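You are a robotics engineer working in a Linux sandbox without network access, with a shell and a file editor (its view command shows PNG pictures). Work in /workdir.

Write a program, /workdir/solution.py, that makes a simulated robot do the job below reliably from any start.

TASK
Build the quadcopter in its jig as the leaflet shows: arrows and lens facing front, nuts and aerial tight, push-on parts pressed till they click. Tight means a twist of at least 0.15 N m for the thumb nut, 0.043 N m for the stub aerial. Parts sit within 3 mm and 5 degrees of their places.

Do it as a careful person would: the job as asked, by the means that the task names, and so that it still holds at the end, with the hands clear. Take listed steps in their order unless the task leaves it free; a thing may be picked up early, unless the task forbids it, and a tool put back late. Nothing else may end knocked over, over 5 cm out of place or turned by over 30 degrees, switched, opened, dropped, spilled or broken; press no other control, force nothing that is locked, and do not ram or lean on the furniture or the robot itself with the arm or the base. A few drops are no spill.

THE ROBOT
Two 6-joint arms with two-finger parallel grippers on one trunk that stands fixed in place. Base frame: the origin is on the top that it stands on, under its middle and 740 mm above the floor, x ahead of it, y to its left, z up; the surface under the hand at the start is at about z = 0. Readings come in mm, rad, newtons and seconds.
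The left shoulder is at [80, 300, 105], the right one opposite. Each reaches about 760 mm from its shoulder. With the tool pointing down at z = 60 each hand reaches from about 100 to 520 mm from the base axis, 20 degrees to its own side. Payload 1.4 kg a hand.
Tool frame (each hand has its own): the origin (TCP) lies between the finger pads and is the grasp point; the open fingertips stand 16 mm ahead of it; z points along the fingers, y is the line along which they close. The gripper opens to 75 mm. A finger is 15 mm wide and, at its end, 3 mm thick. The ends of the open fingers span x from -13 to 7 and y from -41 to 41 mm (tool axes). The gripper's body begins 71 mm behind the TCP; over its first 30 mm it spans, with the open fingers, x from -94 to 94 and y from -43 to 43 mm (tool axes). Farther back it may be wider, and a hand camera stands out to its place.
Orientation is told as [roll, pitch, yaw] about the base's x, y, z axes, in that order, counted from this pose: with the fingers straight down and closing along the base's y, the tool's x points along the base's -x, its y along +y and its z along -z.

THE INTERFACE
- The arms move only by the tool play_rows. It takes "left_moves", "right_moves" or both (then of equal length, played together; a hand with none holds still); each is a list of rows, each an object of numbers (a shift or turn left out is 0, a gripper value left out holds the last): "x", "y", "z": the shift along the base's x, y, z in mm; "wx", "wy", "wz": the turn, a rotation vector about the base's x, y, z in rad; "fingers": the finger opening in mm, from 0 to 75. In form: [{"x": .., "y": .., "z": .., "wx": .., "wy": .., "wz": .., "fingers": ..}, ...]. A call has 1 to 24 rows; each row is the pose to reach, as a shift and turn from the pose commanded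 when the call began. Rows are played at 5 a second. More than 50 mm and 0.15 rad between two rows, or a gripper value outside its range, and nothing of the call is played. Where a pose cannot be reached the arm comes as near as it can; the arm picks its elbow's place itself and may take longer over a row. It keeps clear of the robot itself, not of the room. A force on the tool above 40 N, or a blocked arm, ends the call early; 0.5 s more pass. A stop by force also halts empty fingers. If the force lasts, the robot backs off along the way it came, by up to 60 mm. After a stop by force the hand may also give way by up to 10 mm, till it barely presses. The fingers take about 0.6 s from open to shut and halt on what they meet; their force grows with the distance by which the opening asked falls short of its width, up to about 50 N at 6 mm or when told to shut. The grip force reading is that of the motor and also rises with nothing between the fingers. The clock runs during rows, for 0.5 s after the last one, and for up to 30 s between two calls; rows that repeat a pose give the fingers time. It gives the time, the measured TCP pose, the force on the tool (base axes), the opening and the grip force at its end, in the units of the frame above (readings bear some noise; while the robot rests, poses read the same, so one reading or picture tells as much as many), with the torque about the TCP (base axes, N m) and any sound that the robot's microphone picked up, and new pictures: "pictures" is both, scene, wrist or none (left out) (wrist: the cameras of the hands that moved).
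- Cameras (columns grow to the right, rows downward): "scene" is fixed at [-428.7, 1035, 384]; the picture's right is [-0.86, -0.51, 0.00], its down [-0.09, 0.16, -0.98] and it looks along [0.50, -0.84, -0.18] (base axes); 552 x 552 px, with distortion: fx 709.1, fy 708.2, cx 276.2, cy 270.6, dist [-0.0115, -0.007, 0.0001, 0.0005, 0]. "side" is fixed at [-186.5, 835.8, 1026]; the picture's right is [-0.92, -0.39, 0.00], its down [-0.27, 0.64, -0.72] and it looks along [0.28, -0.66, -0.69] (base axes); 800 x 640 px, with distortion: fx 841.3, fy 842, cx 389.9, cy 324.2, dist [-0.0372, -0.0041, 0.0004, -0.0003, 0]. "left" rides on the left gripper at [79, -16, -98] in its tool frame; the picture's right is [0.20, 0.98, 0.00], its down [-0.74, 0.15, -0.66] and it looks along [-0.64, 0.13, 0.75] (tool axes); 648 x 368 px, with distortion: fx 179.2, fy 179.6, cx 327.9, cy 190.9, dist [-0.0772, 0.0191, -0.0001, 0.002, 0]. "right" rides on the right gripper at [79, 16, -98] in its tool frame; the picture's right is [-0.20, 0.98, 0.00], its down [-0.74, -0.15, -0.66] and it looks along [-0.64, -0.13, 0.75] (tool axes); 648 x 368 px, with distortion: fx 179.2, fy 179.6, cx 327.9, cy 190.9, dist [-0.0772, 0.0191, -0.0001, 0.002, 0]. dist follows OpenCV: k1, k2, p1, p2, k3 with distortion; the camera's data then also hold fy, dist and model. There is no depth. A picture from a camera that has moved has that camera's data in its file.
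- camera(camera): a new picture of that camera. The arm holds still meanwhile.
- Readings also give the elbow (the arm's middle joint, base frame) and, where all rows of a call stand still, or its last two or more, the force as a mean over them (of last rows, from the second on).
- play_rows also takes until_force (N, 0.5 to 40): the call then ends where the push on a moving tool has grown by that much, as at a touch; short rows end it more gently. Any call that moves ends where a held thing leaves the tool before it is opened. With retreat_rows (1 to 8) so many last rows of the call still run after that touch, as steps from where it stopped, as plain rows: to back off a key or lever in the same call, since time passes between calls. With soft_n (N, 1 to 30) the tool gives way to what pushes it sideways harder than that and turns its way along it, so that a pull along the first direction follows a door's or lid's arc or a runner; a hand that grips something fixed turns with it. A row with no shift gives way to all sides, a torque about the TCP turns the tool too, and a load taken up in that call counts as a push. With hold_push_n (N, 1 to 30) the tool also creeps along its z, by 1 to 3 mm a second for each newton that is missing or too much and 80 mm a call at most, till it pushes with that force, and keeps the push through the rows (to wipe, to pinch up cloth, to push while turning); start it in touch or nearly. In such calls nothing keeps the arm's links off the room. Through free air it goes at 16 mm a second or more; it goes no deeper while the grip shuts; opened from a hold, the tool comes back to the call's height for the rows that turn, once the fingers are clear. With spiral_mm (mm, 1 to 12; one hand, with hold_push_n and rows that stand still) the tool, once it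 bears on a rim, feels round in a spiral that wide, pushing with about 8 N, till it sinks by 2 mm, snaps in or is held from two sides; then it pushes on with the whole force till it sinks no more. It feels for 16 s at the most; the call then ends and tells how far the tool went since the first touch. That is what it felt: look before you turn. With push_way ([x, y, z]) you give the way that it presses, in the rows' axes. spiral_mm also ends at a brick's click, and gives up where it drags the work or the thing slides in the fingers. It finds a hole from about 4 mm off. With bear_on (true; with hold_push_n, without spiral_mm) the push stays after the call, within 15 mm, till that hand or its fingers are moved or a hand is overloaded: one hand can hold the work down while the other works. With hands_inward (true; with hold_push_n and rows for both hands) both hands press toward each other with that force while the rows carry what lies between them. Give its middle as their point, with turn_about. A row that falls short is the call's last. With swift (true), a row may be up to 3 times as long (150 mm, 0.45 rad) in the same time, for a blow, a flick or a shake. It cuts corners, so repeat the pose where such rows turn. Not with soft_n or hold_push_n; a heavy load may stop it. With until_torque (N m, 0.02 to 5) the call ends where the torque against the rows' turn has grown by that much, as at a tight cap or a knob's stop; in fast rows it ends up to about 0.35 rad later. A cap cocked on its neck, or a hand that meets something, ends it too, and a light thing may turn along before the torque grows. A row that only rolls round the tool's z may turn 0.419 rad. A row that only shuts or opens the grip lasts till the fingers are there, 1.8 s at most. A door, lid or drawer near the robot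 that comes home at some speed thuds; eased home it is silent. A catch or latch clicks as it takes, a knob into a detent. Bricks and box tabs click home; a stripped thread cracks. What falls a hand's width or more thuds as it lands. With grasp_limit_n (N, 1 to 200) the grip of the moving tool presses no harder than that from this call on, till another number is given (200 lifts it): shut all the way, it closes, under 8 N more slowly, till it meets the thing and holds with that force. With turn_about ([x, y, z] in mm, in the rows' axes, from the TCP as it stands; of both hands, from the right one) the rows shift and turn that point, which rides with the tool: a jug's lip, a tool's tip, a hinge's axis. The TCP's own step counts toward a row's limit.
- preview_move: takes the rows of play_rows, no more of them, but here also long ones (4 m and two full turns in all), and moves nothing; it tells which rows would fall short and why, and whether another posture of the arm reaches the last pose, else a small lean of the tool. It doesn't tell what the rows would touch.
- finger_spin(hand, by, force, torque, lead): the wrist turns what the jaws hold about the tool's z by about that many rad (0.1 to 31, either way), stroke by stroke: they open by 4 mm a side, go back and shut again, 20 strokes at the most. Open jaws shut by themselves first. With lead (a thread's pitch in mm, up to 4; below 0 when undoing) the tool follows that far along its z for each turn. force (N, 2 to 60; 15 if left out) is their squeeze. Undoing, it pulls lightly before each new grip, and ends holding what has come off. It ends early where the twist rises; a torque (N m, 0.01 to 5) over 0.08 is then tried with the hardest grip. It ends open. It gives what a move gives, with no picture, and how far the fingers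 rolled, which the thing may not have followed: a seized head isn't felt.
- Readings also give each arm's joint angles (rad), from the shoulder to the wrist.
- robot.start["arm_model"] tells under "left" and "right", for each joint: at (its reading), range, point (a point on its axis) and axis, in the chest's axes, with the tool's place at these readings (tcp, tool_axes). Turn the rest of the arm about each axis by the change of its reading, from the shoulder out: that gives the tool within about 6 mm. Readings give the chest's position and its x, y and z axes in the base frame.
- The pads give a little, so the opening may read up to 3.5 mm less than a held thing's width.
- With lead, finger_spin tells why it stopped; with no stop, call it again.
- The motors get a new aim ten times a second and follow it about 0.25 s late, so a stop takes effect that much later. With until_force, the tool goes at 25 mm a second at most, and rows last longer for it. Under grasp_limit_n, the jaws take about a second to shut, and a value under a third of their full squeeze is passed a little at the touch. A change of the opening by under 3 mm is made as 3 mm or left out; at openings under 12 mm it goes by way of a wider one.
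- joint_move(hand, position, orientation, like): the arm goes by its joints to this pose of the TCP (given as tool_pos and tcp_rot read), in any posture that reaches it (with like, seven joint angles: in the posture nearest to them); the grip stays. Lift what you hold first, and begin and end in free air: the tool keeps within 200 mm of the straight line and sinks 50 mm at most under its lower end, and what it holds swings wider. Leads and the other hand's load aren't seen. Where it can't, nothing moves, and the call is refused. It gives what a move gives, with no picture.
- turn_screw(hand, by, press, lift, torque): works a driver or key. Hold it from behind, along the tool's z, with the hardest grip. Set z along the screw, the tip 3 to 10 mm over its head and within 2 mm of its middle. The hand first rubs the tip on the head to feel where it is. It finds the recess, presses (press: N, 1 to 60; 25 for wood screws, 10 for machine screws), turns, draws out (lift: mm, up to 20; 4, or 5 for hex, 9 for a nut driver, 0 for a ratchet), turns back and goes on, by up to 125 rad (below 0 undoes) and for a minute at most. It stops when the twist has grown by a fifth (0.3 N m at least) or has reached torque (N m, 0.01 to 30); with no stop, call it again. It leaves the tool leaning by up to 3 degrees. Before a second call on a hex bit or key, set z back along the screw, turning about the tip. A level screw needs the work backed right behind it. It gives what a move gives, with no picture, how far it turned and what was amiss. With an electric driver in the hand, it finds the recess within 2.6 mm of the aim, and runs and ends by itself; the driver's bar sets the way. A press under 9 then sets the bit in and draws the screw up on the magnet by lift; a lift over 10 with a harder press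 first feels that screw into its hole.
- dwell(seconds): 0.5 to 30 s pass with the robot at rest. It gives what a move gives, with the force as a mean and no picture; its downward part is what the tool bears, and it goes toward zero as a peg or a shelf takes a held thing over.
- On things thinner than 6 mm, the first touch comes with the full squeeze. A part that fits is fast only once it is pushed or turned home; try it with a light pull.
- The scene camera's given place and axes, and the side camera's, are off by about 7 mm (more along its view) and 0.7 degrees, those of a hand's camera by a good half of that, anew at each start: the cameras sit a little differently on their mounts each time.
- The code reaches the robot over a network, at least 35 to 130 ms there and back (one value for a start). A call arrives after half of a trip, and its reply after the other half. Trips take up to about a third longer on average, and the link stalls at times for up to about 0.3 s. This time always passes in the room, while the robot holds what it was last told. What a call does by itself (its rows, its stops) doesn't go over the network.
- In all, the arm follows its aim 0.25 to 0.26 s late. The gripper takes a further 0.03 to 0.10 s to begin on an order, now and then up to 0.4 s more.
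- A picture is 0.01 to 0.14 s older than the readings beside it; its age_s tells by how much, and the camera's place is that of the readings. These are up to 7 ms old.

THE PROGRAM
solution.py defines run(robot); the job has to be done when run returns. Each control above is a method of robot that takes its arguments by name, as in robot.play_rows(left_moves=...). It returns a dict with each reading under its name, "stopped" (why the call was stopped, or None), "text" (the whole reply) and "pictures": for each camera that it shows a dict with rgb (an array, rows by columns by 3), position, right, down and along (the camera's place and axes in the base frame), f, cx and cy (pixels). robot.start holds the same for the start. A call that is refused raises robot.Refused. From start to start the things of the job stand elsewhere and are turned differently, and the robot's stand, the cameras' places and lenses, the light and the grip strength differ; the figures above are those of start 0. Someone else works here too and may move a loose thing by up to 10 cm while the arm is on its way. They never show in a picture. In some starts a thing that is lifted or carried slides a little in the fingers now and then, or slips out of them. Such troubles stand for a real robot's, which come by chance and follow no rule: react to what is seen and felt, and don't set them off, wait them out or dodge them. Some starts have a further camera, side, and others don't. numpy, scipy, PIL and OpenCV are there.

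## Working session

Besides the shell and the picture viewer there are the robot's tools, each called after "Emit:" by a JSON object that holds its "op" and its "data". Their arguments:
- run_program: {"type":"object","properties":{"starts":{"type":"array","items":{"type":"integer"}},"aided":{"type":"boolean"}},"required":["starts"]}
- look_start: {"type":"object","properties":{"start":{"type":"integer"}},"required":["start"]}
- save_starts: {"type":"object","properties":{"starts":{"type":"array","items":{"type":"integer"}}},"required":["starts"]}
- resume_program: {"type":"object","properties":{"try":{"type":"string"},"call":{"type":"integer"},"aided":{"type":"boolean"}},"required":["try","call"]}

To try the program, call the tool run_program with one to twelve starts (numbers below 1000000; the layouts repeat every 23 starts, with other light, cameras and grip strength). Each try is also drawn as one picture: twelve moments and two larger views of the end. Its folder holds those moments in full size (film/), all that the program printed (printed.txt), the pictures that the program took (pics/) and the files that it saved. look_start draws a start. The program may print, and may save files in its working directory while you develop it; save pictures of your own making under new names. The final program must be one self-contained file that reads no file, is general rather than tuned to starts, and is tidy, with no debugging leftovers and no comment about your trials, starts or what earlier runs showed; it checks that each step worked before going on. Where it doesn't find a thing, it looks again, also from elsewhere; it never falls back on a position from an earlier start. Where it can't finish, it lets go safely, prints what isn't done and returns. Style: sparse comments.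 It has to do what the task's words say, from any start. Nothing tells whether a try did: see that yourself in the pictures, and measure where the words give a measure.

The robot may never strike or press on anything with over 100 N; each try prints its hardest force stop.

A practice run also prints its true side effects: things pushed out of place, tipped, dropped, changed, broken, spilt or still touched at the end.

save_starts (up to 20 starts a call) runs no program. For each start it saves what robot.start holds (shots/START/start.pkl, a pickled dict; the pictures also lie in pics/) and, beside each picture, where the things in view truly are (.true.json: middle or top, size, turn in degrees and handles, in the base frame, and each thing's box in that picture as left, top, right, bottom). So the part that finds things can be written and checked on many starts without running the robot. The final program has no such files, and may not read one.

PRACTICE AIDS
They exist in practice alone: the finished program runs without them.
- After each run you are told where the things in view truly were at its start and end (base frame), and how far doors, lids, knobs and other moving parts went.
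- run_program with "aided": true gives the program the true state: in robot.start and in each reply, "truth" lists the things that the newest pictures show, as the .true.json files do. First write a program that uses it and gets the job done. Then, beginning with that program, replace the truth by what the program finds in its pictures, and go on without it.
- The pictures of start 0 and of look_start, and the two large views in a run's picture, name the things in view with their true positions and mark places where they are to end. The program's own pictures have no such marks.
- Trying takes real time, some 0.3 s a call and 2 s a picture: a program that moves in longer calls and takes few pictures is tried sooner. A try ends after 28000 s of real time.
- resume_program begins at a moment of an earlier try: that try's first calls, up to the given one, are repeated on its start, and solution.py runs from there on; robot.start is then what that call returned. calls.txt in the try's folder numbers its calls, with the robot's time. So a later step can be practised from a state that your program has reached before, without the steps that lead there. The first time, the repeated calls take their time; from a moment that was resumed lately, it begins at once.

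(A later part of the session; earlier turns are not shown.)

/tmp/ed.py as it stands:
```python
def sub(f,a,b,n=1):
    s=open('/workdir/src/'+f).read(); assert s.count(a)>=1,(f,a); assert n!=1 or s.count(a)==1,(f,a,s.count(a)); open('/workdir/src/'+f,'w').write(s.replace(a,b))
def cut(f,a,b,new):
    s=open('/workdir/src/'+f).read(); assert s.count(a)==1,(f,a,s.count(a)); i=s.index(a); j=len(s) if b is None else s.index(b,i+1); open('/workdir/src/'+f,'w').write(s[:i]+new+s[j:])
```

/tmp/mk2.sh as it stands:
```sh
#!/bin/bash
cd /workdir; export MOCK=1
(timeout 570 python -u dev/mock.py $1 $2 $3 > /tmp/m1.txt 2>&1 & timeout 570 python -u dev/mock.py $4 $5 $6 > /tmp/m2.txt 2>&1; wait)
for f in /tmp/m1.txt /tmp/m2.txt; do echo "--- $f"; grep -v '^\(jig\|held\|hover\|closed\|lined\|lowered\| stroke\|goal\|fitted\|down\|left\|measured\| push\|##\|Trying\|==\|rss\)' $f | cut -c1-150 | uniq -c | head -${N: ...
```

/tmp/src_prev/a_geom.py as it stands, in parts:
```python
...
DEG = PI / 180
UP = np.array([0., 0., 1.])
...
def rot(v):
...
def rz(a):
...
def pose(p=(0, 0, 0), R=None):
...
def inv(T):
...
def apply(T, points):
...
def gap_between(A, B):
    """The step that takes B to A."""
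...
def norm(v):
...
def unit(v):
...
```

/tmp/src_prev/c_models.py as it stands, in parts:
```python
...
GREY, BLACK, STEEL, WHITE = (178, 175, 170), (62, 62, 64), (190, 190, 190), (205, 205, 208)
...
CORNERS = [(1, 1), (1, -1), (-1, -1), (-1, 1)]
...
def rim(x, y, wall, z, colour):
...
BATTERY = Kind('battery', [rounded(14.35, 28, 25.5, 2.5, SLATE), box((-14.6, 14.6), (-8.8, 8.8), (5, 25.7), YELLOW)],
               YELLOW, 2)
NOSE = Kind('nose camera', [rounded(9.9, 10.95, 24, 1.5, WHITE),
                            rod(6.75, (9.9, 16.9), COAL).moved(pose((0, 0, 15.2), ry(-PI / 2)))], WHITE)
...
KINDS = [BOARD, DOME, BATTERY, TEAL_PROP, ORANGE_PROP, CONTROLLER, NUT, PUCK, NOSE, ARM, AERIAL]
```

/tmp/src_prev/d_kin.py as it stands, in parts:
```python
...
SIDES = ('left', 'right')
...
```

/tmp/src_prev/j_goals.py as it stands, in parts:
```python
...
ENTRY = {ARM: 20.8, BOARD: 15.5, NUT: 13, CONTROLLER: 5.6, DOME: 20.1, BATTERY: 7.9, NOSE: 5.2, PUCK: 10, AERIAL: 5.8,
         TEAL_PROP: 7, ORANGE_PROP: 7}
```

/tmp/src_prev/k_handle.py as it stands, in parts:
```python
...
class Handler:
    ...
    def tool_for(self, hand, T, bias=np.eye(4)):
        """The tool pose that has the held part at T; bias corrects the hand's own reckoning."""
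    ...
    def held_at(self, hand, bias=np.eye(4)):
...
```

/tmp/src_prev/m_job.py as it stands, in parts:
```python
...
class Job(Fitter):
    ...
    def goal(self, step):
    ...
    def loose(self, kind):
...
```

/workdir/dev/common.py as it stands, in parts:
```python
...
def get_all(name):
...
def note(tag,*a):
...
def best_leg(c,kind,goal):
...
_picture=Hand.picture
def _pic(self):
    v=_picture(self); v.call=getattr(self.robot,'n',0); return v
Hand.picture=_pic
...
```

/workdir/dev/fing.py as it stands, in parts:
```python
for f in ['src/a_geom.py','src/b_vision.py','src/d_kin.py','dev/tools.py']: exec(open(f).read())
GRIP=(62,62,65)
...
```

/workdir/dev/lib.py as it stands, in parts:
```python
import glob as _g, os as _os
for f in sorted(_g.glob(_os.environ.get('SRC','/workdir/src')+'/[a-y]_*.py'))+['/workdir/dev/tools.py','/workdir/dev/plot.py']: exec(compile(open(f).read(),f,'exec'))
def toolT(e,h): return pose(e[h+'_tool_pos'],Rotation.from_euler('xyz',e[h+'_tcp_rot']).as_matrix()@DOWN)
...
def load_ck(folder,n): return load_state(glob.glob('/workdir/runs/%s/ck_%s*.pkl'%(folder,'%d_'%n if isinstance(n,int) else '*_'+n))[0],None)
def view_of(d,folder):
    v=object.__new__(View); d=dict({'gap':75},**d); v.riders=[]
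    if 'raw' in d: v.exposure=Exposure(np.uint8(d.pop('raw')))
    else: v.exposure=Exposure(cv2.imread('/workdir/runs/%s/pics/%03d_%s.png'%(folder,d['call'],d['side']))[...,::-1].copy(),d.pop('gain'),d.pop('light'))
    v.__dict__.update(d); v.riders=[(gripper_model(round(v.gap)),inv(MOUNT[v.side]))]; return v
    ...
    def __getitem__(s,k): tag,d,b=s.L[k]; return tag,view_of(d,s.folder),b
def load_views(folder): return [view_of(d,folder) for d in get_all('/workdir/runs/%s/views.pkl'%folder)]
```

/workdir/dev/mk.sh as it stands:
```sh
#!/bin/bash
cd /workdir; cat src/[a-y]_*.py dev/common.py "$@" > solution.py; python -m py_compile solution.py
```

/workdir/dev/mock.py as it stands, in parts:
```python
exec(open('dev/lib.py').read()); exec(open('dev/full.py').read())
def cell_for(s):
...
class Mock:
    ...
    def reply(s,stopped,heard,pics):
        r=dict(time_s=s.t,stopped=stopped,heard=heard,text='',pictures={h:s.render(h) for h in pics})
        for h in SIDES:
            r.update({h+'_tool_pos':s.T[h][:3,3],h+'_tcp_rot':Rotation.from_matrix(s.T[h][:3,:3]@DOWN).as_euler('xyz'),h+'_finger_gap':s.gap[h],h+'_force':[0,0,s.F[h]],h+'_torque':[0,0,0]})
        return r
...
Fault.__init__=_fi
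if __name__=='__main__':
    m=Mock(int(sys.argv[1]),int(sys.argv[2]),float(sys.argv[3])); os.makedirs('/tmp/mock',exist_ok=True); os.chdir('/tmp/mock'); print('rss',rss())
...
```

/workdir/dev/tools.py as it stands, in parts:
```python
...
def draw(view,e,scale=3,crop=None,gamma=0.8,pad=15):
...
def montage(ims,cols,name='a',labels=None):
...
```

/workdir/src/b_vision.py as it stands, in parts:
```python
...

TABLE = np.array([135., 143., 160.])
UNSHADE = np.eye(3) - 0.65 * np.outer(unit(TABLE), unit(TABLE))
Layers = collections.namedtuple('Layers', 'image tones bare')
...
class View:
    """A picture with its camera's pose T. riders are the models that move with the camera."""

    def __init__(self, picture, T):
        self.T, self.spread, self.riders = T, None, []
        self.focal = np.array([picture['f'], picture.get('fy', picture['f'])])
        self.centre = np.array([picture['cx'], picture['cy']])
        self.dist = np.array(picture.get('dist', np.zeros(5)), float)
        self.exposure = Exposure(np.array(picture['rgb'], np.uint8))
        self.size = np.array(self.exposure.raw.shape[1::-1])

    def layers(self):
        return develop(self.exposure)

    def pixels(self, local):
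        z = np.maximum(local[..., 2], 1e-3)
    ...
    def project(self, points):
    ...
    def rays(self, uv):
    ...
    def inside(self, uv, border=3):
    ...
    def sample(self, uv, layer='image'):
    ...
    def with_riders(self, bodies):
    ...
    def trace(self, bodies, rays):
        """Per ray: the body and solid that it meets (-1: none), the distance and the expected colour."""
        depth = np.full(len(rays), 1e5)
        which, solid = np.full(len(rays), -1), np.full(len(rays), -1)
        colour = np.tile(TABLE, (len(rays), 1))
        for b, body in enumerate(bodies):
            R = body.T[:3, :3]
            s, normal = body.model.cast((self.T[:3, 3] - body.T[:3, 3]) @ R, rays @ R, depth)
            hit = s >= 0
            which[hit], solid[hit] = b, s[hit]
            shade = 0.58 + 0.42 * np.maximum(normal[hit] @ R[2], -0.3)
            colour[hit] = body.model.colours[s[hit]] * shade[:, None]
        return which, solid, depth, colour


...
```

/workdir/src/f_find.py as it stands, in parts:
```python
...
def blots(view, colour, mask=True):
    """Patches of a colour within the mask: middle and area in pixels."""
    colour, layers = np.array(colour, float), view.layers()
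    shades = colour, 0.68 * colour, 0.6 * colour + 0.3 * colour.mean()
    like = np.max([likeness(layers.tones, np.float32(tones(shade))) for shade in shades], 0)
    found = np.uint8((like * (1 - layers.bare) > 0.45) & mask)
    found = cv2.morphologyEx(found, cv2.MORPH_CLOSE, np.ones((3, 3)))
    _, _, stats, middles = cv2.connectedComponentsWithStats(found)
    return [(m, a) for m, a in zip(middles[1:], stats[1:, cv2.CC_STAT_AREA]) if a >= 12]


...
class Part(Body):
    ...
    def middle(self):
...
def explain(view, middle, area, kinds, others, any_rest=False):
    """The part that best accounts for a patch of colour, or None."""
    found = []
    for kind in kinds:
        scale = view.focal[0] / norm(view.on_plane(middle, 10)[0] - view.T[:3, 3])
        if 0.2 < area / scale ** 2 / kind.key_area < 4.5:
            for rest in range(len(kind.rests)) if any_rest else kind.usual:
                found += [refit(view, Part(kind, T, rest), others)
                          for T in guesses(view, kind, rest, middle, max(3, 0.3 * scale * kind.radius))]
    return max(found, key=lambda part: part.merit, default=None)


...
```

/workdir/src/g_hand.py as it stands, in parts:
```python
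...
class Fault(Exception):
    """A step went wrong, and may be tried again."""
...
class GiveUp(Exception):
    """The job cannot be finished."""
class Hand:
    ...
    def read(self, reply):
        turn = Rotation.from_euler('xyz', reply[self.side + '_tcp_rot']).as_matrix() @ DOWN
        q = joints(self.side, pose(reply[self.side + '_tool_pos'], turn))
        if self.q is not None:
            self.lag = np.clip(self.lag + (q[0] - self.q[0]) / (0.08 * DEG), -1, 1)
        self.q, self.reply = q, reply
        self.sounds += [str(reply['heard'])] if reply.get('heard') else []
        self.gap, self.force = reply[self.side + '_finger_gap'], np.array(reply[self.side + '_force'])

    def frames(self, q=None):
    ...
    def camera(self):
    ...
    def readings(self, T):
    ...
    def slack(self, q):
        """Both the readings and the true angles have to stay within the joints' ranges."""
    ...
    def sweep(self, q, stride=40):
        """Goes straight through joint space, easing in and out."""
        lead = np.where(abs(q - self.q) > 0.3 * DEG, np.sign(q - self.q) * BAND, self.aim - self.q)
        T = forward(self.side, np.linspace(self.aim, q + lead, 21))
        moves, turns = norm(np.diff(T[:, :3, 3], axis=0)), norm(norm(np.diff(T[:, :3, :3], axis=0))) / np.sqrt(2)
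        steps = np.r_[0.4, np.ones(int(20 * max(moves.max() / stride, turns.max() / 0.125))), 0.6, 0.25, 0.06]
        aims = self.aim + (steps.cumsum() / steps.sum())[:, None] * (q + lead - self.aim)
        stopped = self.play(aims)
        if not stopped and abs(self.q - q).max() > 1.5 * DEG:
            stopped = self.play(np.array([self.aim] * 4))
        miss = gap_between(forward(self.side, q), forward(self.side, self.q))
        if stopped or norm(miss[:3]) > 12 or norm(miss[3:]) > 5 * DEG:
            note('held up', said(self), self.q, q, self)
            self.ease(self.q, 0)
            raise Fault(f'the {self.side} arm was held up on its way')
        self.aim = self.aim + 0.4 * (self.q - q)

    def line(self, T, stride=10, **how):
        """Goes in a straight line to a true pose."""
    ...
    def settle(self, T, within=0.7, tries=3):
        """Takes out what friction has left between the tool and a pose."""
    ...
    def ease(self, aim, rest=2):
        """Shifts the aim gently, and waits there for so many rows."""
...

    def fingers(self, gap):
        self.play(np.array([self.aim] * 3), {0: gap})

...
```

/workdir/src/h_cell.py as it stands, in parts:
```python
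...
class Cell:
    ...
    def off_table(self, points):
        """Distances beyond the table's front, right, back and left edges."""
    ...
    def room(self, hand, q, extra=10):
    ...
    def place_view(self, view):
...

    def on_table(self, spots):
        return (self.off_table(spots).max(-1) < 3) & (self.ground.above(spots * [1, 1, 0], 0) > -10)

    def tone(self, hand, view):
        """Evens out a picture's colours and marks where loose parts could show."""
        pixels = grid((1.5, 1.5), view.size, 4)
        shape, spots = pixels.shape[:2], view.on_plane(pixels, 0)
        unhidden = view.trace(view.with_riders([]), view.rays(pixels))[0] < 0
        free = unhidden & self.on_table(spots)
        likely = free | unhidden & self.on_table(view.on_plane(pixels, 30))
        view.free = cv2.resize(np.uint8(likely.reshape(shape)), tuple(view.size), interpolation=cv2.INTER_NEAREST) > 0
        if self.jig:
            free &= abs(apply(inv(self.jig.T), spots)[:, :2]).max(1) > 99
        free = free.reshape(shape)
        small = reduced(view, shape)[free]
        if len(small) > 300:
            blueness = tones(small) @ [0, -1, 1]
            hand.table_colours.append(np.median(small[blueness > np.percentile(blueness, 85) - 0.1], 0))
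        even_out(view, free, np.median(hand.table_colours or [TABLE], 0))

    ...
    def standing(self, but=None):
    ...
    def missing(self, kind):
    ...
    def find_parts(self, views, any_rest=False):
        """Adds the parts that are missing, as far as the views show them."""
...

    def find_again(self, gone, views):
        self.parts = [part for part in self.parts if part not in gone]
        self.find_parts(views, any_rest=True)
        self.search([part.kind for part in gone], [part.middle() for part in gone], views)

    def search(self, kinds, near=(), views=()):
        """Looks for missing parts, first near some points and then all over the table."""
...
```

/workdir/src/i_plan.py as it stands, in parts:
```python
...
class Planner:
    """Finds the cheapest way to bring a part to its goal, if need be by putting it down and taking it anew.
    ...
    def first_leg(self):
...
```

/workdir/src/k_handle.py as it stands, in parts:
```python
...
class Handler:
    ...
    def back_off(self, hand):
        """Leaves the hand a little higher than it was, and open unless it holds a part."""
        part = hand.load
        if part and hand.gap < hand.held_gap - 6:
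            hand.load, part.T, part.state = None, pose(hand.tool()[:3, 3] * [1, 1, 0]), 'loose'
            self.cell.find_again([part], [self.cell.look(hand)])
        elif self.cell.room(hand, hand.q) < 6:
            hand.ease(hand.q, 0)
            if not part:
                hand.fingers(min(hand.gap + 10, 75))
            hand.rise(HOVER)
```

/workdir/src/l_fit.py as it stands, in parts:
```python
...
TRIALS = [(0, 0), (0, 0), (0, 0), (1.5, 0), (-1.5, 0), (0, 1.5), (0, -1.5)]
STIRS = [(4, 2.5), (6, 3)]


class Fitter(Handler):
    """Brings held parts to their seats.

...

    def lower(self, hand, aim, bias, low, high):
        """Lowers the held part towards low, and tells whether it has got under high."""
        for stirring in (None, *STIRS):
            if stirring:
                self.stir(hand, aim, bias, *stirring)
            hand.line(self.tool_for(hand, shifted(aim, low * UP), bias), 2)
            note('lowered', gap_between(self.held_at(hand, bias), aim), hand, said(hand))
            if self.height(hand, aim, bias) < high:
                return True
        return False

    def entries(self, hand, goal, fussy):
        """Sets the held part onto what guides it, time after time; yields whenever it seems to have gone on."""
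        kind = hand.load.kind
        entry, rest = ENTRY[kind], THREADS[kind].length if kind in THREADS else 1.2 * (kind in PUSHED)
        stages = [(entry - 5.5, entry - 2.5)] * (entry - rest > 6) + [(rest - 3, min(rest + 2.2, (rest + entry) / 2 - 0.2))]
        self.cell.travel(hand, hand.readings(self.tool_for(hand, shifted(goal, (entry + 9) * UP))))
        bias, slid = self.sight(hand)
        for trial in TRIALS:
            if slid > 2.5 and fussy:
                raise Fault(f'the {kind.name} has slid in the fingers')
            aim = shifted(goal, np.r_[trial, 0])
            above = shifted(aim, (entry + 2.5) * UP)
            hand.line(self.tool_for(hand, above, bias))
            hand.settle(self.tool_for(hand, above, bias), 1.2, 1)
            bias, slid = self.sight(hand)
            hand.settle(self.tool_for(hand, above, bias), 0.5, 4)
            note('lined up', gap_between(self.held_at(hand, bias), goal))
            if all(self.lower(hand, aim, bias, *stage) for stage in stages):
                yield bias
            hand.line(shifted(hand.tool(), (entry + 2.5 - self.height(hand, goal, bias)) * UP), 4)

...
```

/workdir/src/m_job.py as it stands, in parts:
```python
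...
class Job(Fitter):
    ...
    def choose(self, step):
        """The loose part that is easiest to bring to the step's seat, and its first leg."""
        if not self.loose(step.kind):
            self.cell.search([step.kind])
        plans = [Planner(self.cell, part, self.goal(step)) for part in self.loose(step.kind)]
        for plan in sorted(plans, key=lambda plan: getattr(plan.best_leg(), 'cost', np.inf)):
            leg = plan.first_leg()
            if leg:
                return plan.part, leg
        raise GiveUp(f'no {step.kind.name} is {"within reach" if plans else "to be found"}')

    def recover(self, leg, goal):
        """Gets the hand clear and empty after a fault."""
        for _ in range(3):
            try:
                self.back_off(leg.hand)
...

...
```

```bash
cd /workdir && cat > /tmp/a.py <<'E'
exec(open('dev/lib.py').read())
P=get_all('runs/035_start60/plays.pkl')
for x in P[-14:]: print(x['n'],x['side'],x['q0'],x['aims'][-1],x['q'],x['stopped'],x['force'],x['said'][:100])
E
python /tmp/a.py; python - <<'E'
import os
os.chdir('/workdir')
exec(open('dev/lib.py').read())
F='035_start50'
import json
files=sorted(glob.glob('runs/%s/pics/*.png'%F))[4:]
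D=get_all('runs/%s/views.pkl'%F); print(len(D),len(files))
c=load_ck(F,'s0'); print(c.table,c.table_turn/DEG)
vs=[]
for d,f in zip(D,files):
    d=dict(d); d['raw']=cv2.imread(f)[...,::-1].copy(); assert d['side'] in f
    v=view_of(d,F); c.place_view(v); c.tone(c.hands[SIDES.index(v.side)],v); vs.append(v)
P=np.array([507,459,12.])
ims=[];lab=[]
for k,v in enumerate(vs):
    uv=v.project(P)
    if v.inside(uv,5) and norm(P-v.T[:3,3])<480 and apply(inv(v.T),P)[2]>0:
        bl=[(m.round(),a) for m,a in blots(v,WHITE,v.free) if norm(m-uv)<15]
        r=[explain(v,m,a,[NOSE],c.standing()) for m,a in bl]
        print(k,round(norm(P-v.T[:3,3])),bl,[(round(p.support,2),round(p.match,2),round(p.shown,2)) if p else None for p in r],v.free[int(uv[1]),int(uv[0])])
        m=np.clip(uv,30,v.size-30).astype(int); ims.append(draw(v,None,4,(m[0]-30,m[1]-30,m[0]+30,m[1]+30))); lab.append(str(k))
montage(ims,5,labels=lab)
E
```

```text
229 left [-0.05  0.52  1.51  0.96  1.56 -0.04] [-0.04  0.42  1.55  1.02  1.56 -0.03] [-0.05  0.52  1.51  0.96  1.56 -0.04] None [-0.4  0.2  0.2] 
230 left [-0.05  0.52  1.51  0.96  1.56 -0.04] [-0.05  0.52  1.51  0.96  1.56 -0.04] [-0.05  0.61  1.45  0.94  1.56 -0.04] None [-0.8  0.5  4.1] 
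231 left [-0.05  0.61  1.45  0.94  1.56 -0.04] [-0.05  0.59  1.39  1.01  1.56 -0.04] [-0.05  0.68  1.33  1.02  1.56 -0.04] None [-1.  -0.4  1. ] 
232 left [-0.05  0.68  1.33  1.02  1.56 -0.04] [-0.05  0.59  1.39  1.01  1.56 -0.04] [-0.05  0.68  1.33  1.02  1.56 -0.04] None [-2.3  0.1  1.7] 
233 left [-0.05  0.68  1.33  1.02  1.56 -0.04] [-0.05  0.68  1.33  1.02  1.56 -0.04] [-0.06  0.73  1.25  1.1   1.56 -0.04] None [-4.7  2.1  8.9] 
234 left [-0.06  0.73  1.25  1.1   1.56 -0.04] [-0.05  0.72  1.19  1.17  1.56 -0.04] [-0.06  0.82  1.1   1.2   1.56 -0.04] None [-2.2  0.9  0.2] 
235 left [-0.06  0.82  1.1   1.2   1.56 -0.04] [-0.05  0.72  1.19  1.17  1.56 -0.04] [-0.06  0.82  1.1   1.2   1.56 -0.04] None [-2.4  0.4  1. ] 
236 left [-0.06  0.82  1.1   1.2   1.56 -0.04] [-0.06  0.82  1.1   1.2   1.56 -0.04] [-0.06  0.89  0.98  1.3   1.56 -0.04] None [-5.6  1.1  7.8] 
237 left [-0.06  0.89  0.98  1.3   1.56 -0.04] [-0.06  0.82  1.1   1.2   1.56 -0.04] [-0.06  0.9   0.97  1.31  1.56 -0.05] None [-3.6  0.4  8.6] 
238 left [-0.06  0.9   0.97  1.31  1.56 -0.05] [-0.06  0.82  0.89  1.39  1.56 -0.04] [-0.06  0.94  0.76  1.38  1.57 -0.05] None [-1.3  1.1 -1.5] 
239 left [-0.06  0.94  0.76  1.38  1.57 -0.05] [-0.06  0.82  0.89  1.39  1.56 -0.04] [-0.06  0.94  0.77  1.38  1.57 -0.05] None [-2.   0.9 -1.2] 
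240 left [-0.06  0.94  0.77  1.38  1.57 -0.05] [-0.06  0.94  0.77  1.38  1.57 -0.05] [-0.07  1.11  0.54  1.43  1.56 -0.05] None [-2.3 -0.1 -0.7] 
241 left [-0.07  1.11  0.54  1.43  1.56 -0.05] [-0.07  1.11  0.54  1.43  1.56 -0.05] [-0.07   nan   nan   nan  1.57 -0.05] fell short [-2.   0.8  3.4] left hand out of reach, approached as far as the arm can: row 4 (row 4: joint 4 at its end (1 is at 
241 left [-0.07   nan   nan   nan  1.57 -0.05] [-0.07   nan   nan   nan  1.57 -0.05] [-0.07   nan   nan   nan  1.57 -0.05] raised [-2.   0.8  3.4] left hand out of reach, approached as far as the arm can: row 4 (row 4: joint 4 at its end (1 is at 
42 73
[[ -20 -490]
 [ 738  466]] -0.5
8 454 [] [] False
18 452 [] [] False
19 284 [(array([315., 231.]), np.int32(429))] [(np.float64(0.29), np.float64(0.63), np.float64(1.0))] True
20 302 [] [] True
21 463 [] [] False
27 480 [] [] False
28 357 [] [] False
35 353 [] [] False
36 308 [] [] False
```

View /workdir/pics/a.png

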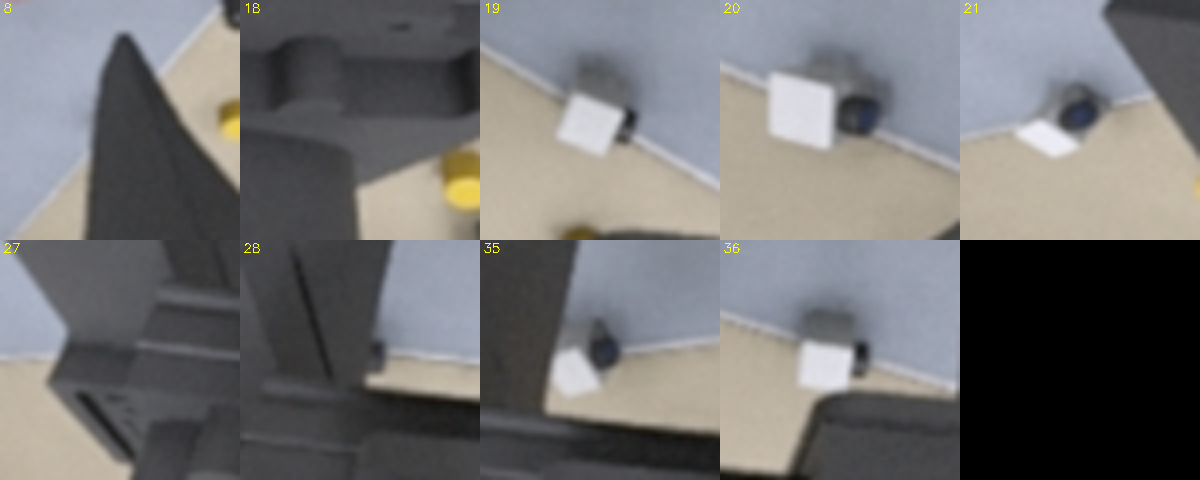

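```bash
cd /workdir && cat > /tmp/a.py <<'E'
exec(open('dev/lib.py').read())
def views_in_order(F):
    files=sorted(glob.glob('runs/%s/pics/*.png'%F)); files=[f for f in files if '/000_' not in f]
    c=load_ck(F,'s0'); vs=[]
    for d,f in zip(get_all('runs/%s/views.pkl'%F),files):
        d=dict(d); d['raw']=cv2.imread(f)[...,::-1].copy(); assert d['side'] in f
        v=view_of(d,F); c.place_view(v); c.tone(c.hands[SIDES.index(v.side)],v); vs.append(v)
    return c,vs
if __name__=='__main__':
  for F in sorted(glob.glob('runs/035_*')):
    F=os.path.basename(F); c,vs=views_in_order(F); cols=[]
    pts=np.array([(x,c.table[1,1]+d,0) for x in range(100,600,20) for d in (15,30,45)])@rz(-c.table_turn)
    for v in vs:
        if v.side!='left': continue
        uv=v.project(pts); ok=v.inside(uv,5)&(norm(pts-v.T[:3,3])<450)&(apply(inv(v.T),pts)[:,2]>50); ok[ok]=v.trace(v.with_riders([]),v.rays(uv[ok]))[0]<0 if ok.any() else []
        if ok.any(): cols+=list(v.sample(uv[ok]))
    print(F,c.table[1,1],len(cols),np.median(cols,0) if cols else None)
E
cp /tmp/a.py /tmp/vio.py; python /tmp/a.py
```

```text
035_start48 522 179 [174.87 163.56 143.79]
035_start49 470 144 [175.62 162.38 141.53]
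035_start50 466 197 [180.25 167.79 149.07]
035_start51 370 149 [156.76 145.82 126.63]
035_start52 470 124 [173.76 161.71 141.93]
035_start55 522 158 [176.49 165.18 144.71]
035_start56 374 156 [158.24 147.77 126.94]
035_start60 470 158 [168.59 157.73 139.8 ]
035_start61 470 176 [179.72 166.09 146.54]
035_start62 530 150 [169.18 158.17 139.43]
035_start65 474 119 [166.93 155.52 134.5 ]
035_start68 370 155 [154.25 144.37 127.47]
```

```bash
cd /workdir && cat > /tmp/e.py <<'E'
exec(open('/tmp/ed.py').read())
sub('b_vision.py',"TABLE = np.array([135., 143., 160.])\n","TABLE, NEXT_BENCH = np.array([135., 143., 160.]), np.array([172., 160., 140.])\n")
sub('b_vision.py','''    """A picture with its camera's pose T. riders are the models that move with the camera."""
''','''    """A picture with its camera's pose T.

    riders are the models that move with the camera. brink is the table's left edge: its normal and distance.
    """

    brink = (0, 1, np.inf)
''')
sub('b_vision.py',"        colour = np.tile(TABLE, (len(rays), 1))\n","""        ground = self.T[:2, 3] - rays[:, :2] * self.T[2, 3] / np.minimum(rays[:, 2:], -0.02)
        colour = np.where((ground @ self.brink[:2] > self.brink[2])[:, None], NEXT_BENCH, TABLE)
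""")
sub('h_cell.py',"""    def on_table(self, spots):
        return (self.off_table(spots).max(-1) < 3) &""","""    def on_table(self, spots, margin=12):
        return (self.off_table(spots).max(-1) < margin) &""")
sub('h_cell.py',"free = unhidden & self.on_table(spots)","free = unhidden & self.on_table(spots, 3)")
sub('h_cell.py',"""        if self.jig:
            free &=""","""        if self.measured:
            view.brink = (*rz(self.table_turn)[:2, 1], self.table[1, 1])
        if self.jig:
            free &=""")
sub('f_find.py',"key=lambda part: part.merit, default","key=lambda part: part.merit * (1 if part.rest in part.kind.usual else 0.7), default")
sub('g_hand.py',"""        if self.q is not None:
            self.lag""","""        q = np.where(np.isfinite(q), q, np.delete(reply[self.side + '_joint angles'], 2))
        if self.q is not None:
            self.lag""")
sub('g_hand.py',"""            self.ease(self.q, 0)
            raise Fault(f'the {self.side} arm was held up on its way')""","""            self.relax()
            raise Fault(f'the {self.side} arm was held up on its way')""")
sub('g_hand.py',"""    def fingers(self, gap):""","""    def relax(self):
        \"\"\"Stops pressing on whatever the arm touches, and takes where it comes to rest as the aim.\"\"\"
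        self.ease(self.q)
        self.aim = self.q

    def fingers(self, gap):""")
sub('k_handle.py',"            hand.ease(hand.q, 0)\n","            hand.relax()\n")
sub('l_fit.py',"STIRS = [(4, 2.5), (6, 3)]\n","""STIRS = [(4, 2.5), (6, 3)]
BOXES = {BATTERY: (14.35, 28, 0), NOSE: (9.9, 10.95, 0)}
# How a box goes into its pocket: its lean, and its lowest corner's offset outwards and over the rim.
LEANING = [(0.25, -2, 3), (0.25, -2, -3.3), (0.25, 3.3, -3.3), (0, 3, -4.3)]
""")
sub('l_fit.py',"    def lower(self, hand, aim","""    def lean_in(self, hand, aim, bias, attempt):
        \"\"\"Slides a box's lowest corner into that of its pocket and stands it up there, if there is room to lean it.\"\"\"
        kind, ways = hand.load.kind, []
        for out in np.c_[CORNERS, np.zeros(4)] if kind in BOXES else ():
            corner, axis = out * BOXES[kind], unit(np.cross(UP, out))
            tools = np.array([self.tool_for(hand, aim @ pose(corner + push * out + (ENTRY[kind] + z) * UP, rot(lean * axis))
                                            @ pose(-corner), bias) for lean, push, z in LEANING])
            q = hand.readings(tools)
            if hand.slack(q).min() > 0.02 and self.cell.heights.room(hand.side, hand.frames(q[1:3]), hand.gap, 0).min() > -0.2:
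                ways.append(tools)
        if ways:
            above, *inside = sorted(ways, key=lambda tools: tools[0, 2, 2])[attempt % len(ways)]
            hand.line(above)
            hand.settle(above, 0.8, 2)
            for tool in inside:
                hand.line(tool, 2)
                note(' lean', gap_between(hand.tool(), tool), hand)
        return bool(ways)

    def lower(self, hand, aim""")
sub('l_fit.py',"for trial in TRIALS:","for attempt, trial in enumerate(TRIALS):")
sub('l_fit.py',"""            hand.settle(self.tool_for(hand, above, bias), 0.5, 4)
            note('lined up', gap_between(self.held_at(hand, bias), goal))
""","""            if not self.lean_in(hand, aim, bias, attempt):
                hand.settle(self.tool_for(hand, above, bias), 0.5, 4)
                note('lined up', gap_between(self.held_at(hand, bias), goal))
""")
cut('m_job.py',"        if not self.loose(step.kind):\n            self.cell.search","    def recover","""        for attempt in range(3):
            if attempt or not self.loose(step.kind):
                self.cell.find_again(self.loose(step.kind), [], step.kind)
            plans = [Planner(self.cell, part, self.goal(step)) for part in self.loose(step.kind)]
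            for plan in sorted(plans, key=lambda plan: getattr(plan.best_leg(), 'cost', np.inf)):
                leg = plan.first_leg()
                if leg:
                    return plan.part, leg
            for hand in self.cell.hands:
                hand.failed = []
        raise GiveUp(f'no {step.kind.name} is {"within reach" if plans else "to be found"}')

""")
sub('h_cell.py',"""    def find_again(self, gone, views):
        self.parts = [part for part in self.parts if part not in gone]
        self.find_parts(views, any_rest=True)
        self.search([part.kind for part in gone], [part.middle() for part in gone], views)""","""    def find_again(self, gone, views, *kinds):
        self.parts = [part for part in self.parts if part not in gone]
        self.find_parts(views, any_rest=True)
        self.search([*kinds, *(part.kind for part in gone)], [part.middle() for part in gone], views)""")
sub('../dev/common.py',"v=_picture(self); v.call=getattr(self.robot,'n',0); return v","v=_picture(self); v.call=getattr(self.robot,'n',0); v.hash=int(v.exposure.raw[::3,::3].sum()); return v")
sub('../dev/lib.py',"cv2.imread('/workdir/runs/%s/pics/%03d_%s.png'%(folder,d['call'],d['side']))[...,::-1].copy()","find_pic(folder,d)")
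sub('../dev/lib.py',"def view_of(","""def find_pic(folder,d):
    fs=[f for f in sorted(glob.glob('/workdir/runs/%s/pics/*_%s.png'%(folder,d['side'])),key=lambda f:abs(int(os.path.basename(f).split('_')[0])-1.3*d['call']))]
    for f in fs:
        if f not in HASH: HASH[f]=int(cv2.imread(f)[::3,::3].sum())
        if HASH[f]==d['hash']: return cv2.imread(f)[...,::-1].copy()
HASH={}
def view_of(""")
sub('../dev/mock.py',"h+'_torque':[0,0,0]}","h+'_torque':[0,0,0],h+'_joint angles':[0]*7}")
E
python /tmp/e.py && cat > /tmp/a.py <<'E'
exec(open('/tmp/vio.py').read().split("if __name__")[0])
for F in ('035_start50','035_start61'):
  c,vs=views_in_order(F)
  P=np.array([507,459,12.]); c.parts=[p for p in c.parts if p.kind is not NOSE]
  for k,v in enumerate(vs):
    uv=v.project(P)
    if F=='035_start50' and v.inside(uv,5) and norm(P-v.T[:3,3])<480 and apply(inv(v.T),P)[2]>0:
        bl=[(m.round(),a) for m,a in blots(v,WHITE,v.free) if norm(m-uv)<15]
        r=[explain(v,m,a,[NOSE],c.standing()) for m,a in bl]
        print(k,round(norm(P-v.T[:3,3])),bl,[(round(p.support,2),round(p.match,2),round(p.shown,2),p.middle().round()) if p else None for p in r],v.free[int(uv[1]),int(uv[0])])
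  c.parts=[]; t=time.time(); c.find_parts(vs[:24]); print(F,len(vs),[k.name for k in KINDS if c.missing(k)],time.time()-t)
E
python /tmp/a.py
```

```text
8 454 [] [] False
18 452 [] [] False
19 284 [(array([315., 231.]), np.int32(429))] [(np.float64(0.49), np.float64(0.65), np.float64(1.0), array([514., 455.,  12.]))] True
20 302 [] [] True
21 463 [] [] False
27 480 [] [] False
28 357 [] [] False
35 353 [] [] False
36 308 [] [] False
035_start50 42 [] 15.574767589569092
035_start61 38 ['nose camera', 'motor arm'] 23.683459997177124
```

```bash
cd /workdir && cat > /tmp/e.py <<'E'
exec(open('/tmp/ed.py').read())
sub('f_find.py',"""    found = cv2.morphologyEx(found, cv2.MORPH_CLOSE, np.ones((3, 3)))
""","""    found = cv2.morphologyEx(found, cv2.MORPH_CLOSE, np.ones((3, 3)))
    if (colour == WHITE).all():  # parts them from the table's thin pale edge
        found = cv2.morphologyEx(found, cv2.MORPH_OPEN, np.ones((4, 4)))
""")
E
python /tmp/e.py; sed -i "s/if F=='035_start50' and /if /; s/  P=np.array(\[507,459,12.\]);/  P=np.array([x['centre'] for x in truth(int(F[-2:])) if 'nose' in x['name']][0]); print(P,c.table);/" /tmp/a.py; python /tmp/a.py
```

```text
[507. 459.  12.] [[ -20 -490]
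 [ 738  466]]
8 454 [] [] False
18 452 [] [] False
19 284 [(array([323., 237.]), np.int32(215))] [(np.float64(0.63), np.float64(0.66), np.float64(1.0), array([513., 455.,  12.]))] True
20 302 [(array([174., 170.]), np.int32(319))] [(np.float64(0.75), np.float64(0.66), np.float64(1.0), array([513., 454.,  12.]))] True
21 463 [] [] False
27 480 [] [] False
28 357 [] [] False
35 353 [] [] False
36 308 [] [] False
035_start50 42 [] 18.737624406814575
[559. 446.  12.] [[ -20 -482]
 [ 722  470]]
17 270 [(array([305., 222.]), np.int32(194))] [(np.float64(0.68), np.float64(0.64), np.float64(1.0), array([546., 454.,  12.]))] True
18 322 [(array([149., 158.]), np.int32(430))] [(np.float64(0.72), np.float64(0.68), np.float64(1.0), array([547., 453.,  12.]))] True
26 363 [] [] False
32 358 [(array([165., 226.]), np.int32(141))] [(np.float64(0.69), np.float64(0.55), np.float64(0.75), array([547., 451.,  12.]))] True
33 296 [(array([279., 235.]), np.int32(177))] [(np.float64(0.67), np.float64(0.59), np.float64(1.0), array([546., 452.,  12.]))] True
035_start61 38 ['motor arm'] 22.396703004837036
```

```bash
cd /workdir && nproc; /tmp/mk2.sh 1 3 0.03 9 4 0.0
```

```text
2
--- /tmp/m1.txt
      1 missing []
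      1  lean [-0.7 -0.6  1.9 -0.1 -0.2  0. ] gap 54.8 F [0 0 0]
      1  lean [-0.1  1.   0.1  0.1  0.1  0. ] gap 54.8 F [0 0 0]
      1  lean [-0.4  0.1  1.8  0.1 -0.3  0.1] gap 54.8 F [0 0 0]
      1  lean [-0.2  0.2 -1.   0.   0.  -0. ] gap 20.8 F [0 0 0]
      1  lean [ 0.1 -0.2  0.4 -0.  -0.1 -0. ] gap 20.8 F [0 0 0]
      1  lean [ 0.3  0.4  1.5 -0.4 -0.1 -0.1] gap 20.8 F [0 0 0]
      1 ALL DONE []
      1 END t 1685 cpu 152 rss 282
      1 unseated [] unclicked []
--- /tmp/m2.txt
      1 missing []
      1  lean [-0.7  0.4 -1.8  0.1  0.2  0. ] gap 54.8 F [0 0 0]
      1  lean [-0.1  1.   1.5 -0.3 -0.1 -0.1] gap 54.8 F [0 0 0]
      1  lean [-0.5  0.3 -0.4  0.1  0.1  0.1] gap 54.8 F [0 0 0]
      1  lean [-0.2  0.2 -1.1  0.1  0.1  0. ] gap 20.8 F [0 0 0]
      1  lean [ 0.8  1.1  1.4 -0.1 -0.3 -0. ] gap 20.8 F [0 0 0]
      1  lean [ 0.3 -0.   0.3  0.1  0.1  0. ] gap 20.8 F [0 0 0]
      1 ALL DONE []
      1 END t 1564 cpu 142 rss 286
      1 unseated [] unclicked []
```

```bash
cd /workdir && dev/mk.sh dev/full.py && rm -rf /tmp/src036 && cp -r src /tmp/src036 && df -h /workdir | tail -1
```

```text
/dev/vda        252G  5.5G   76G   7% /
```

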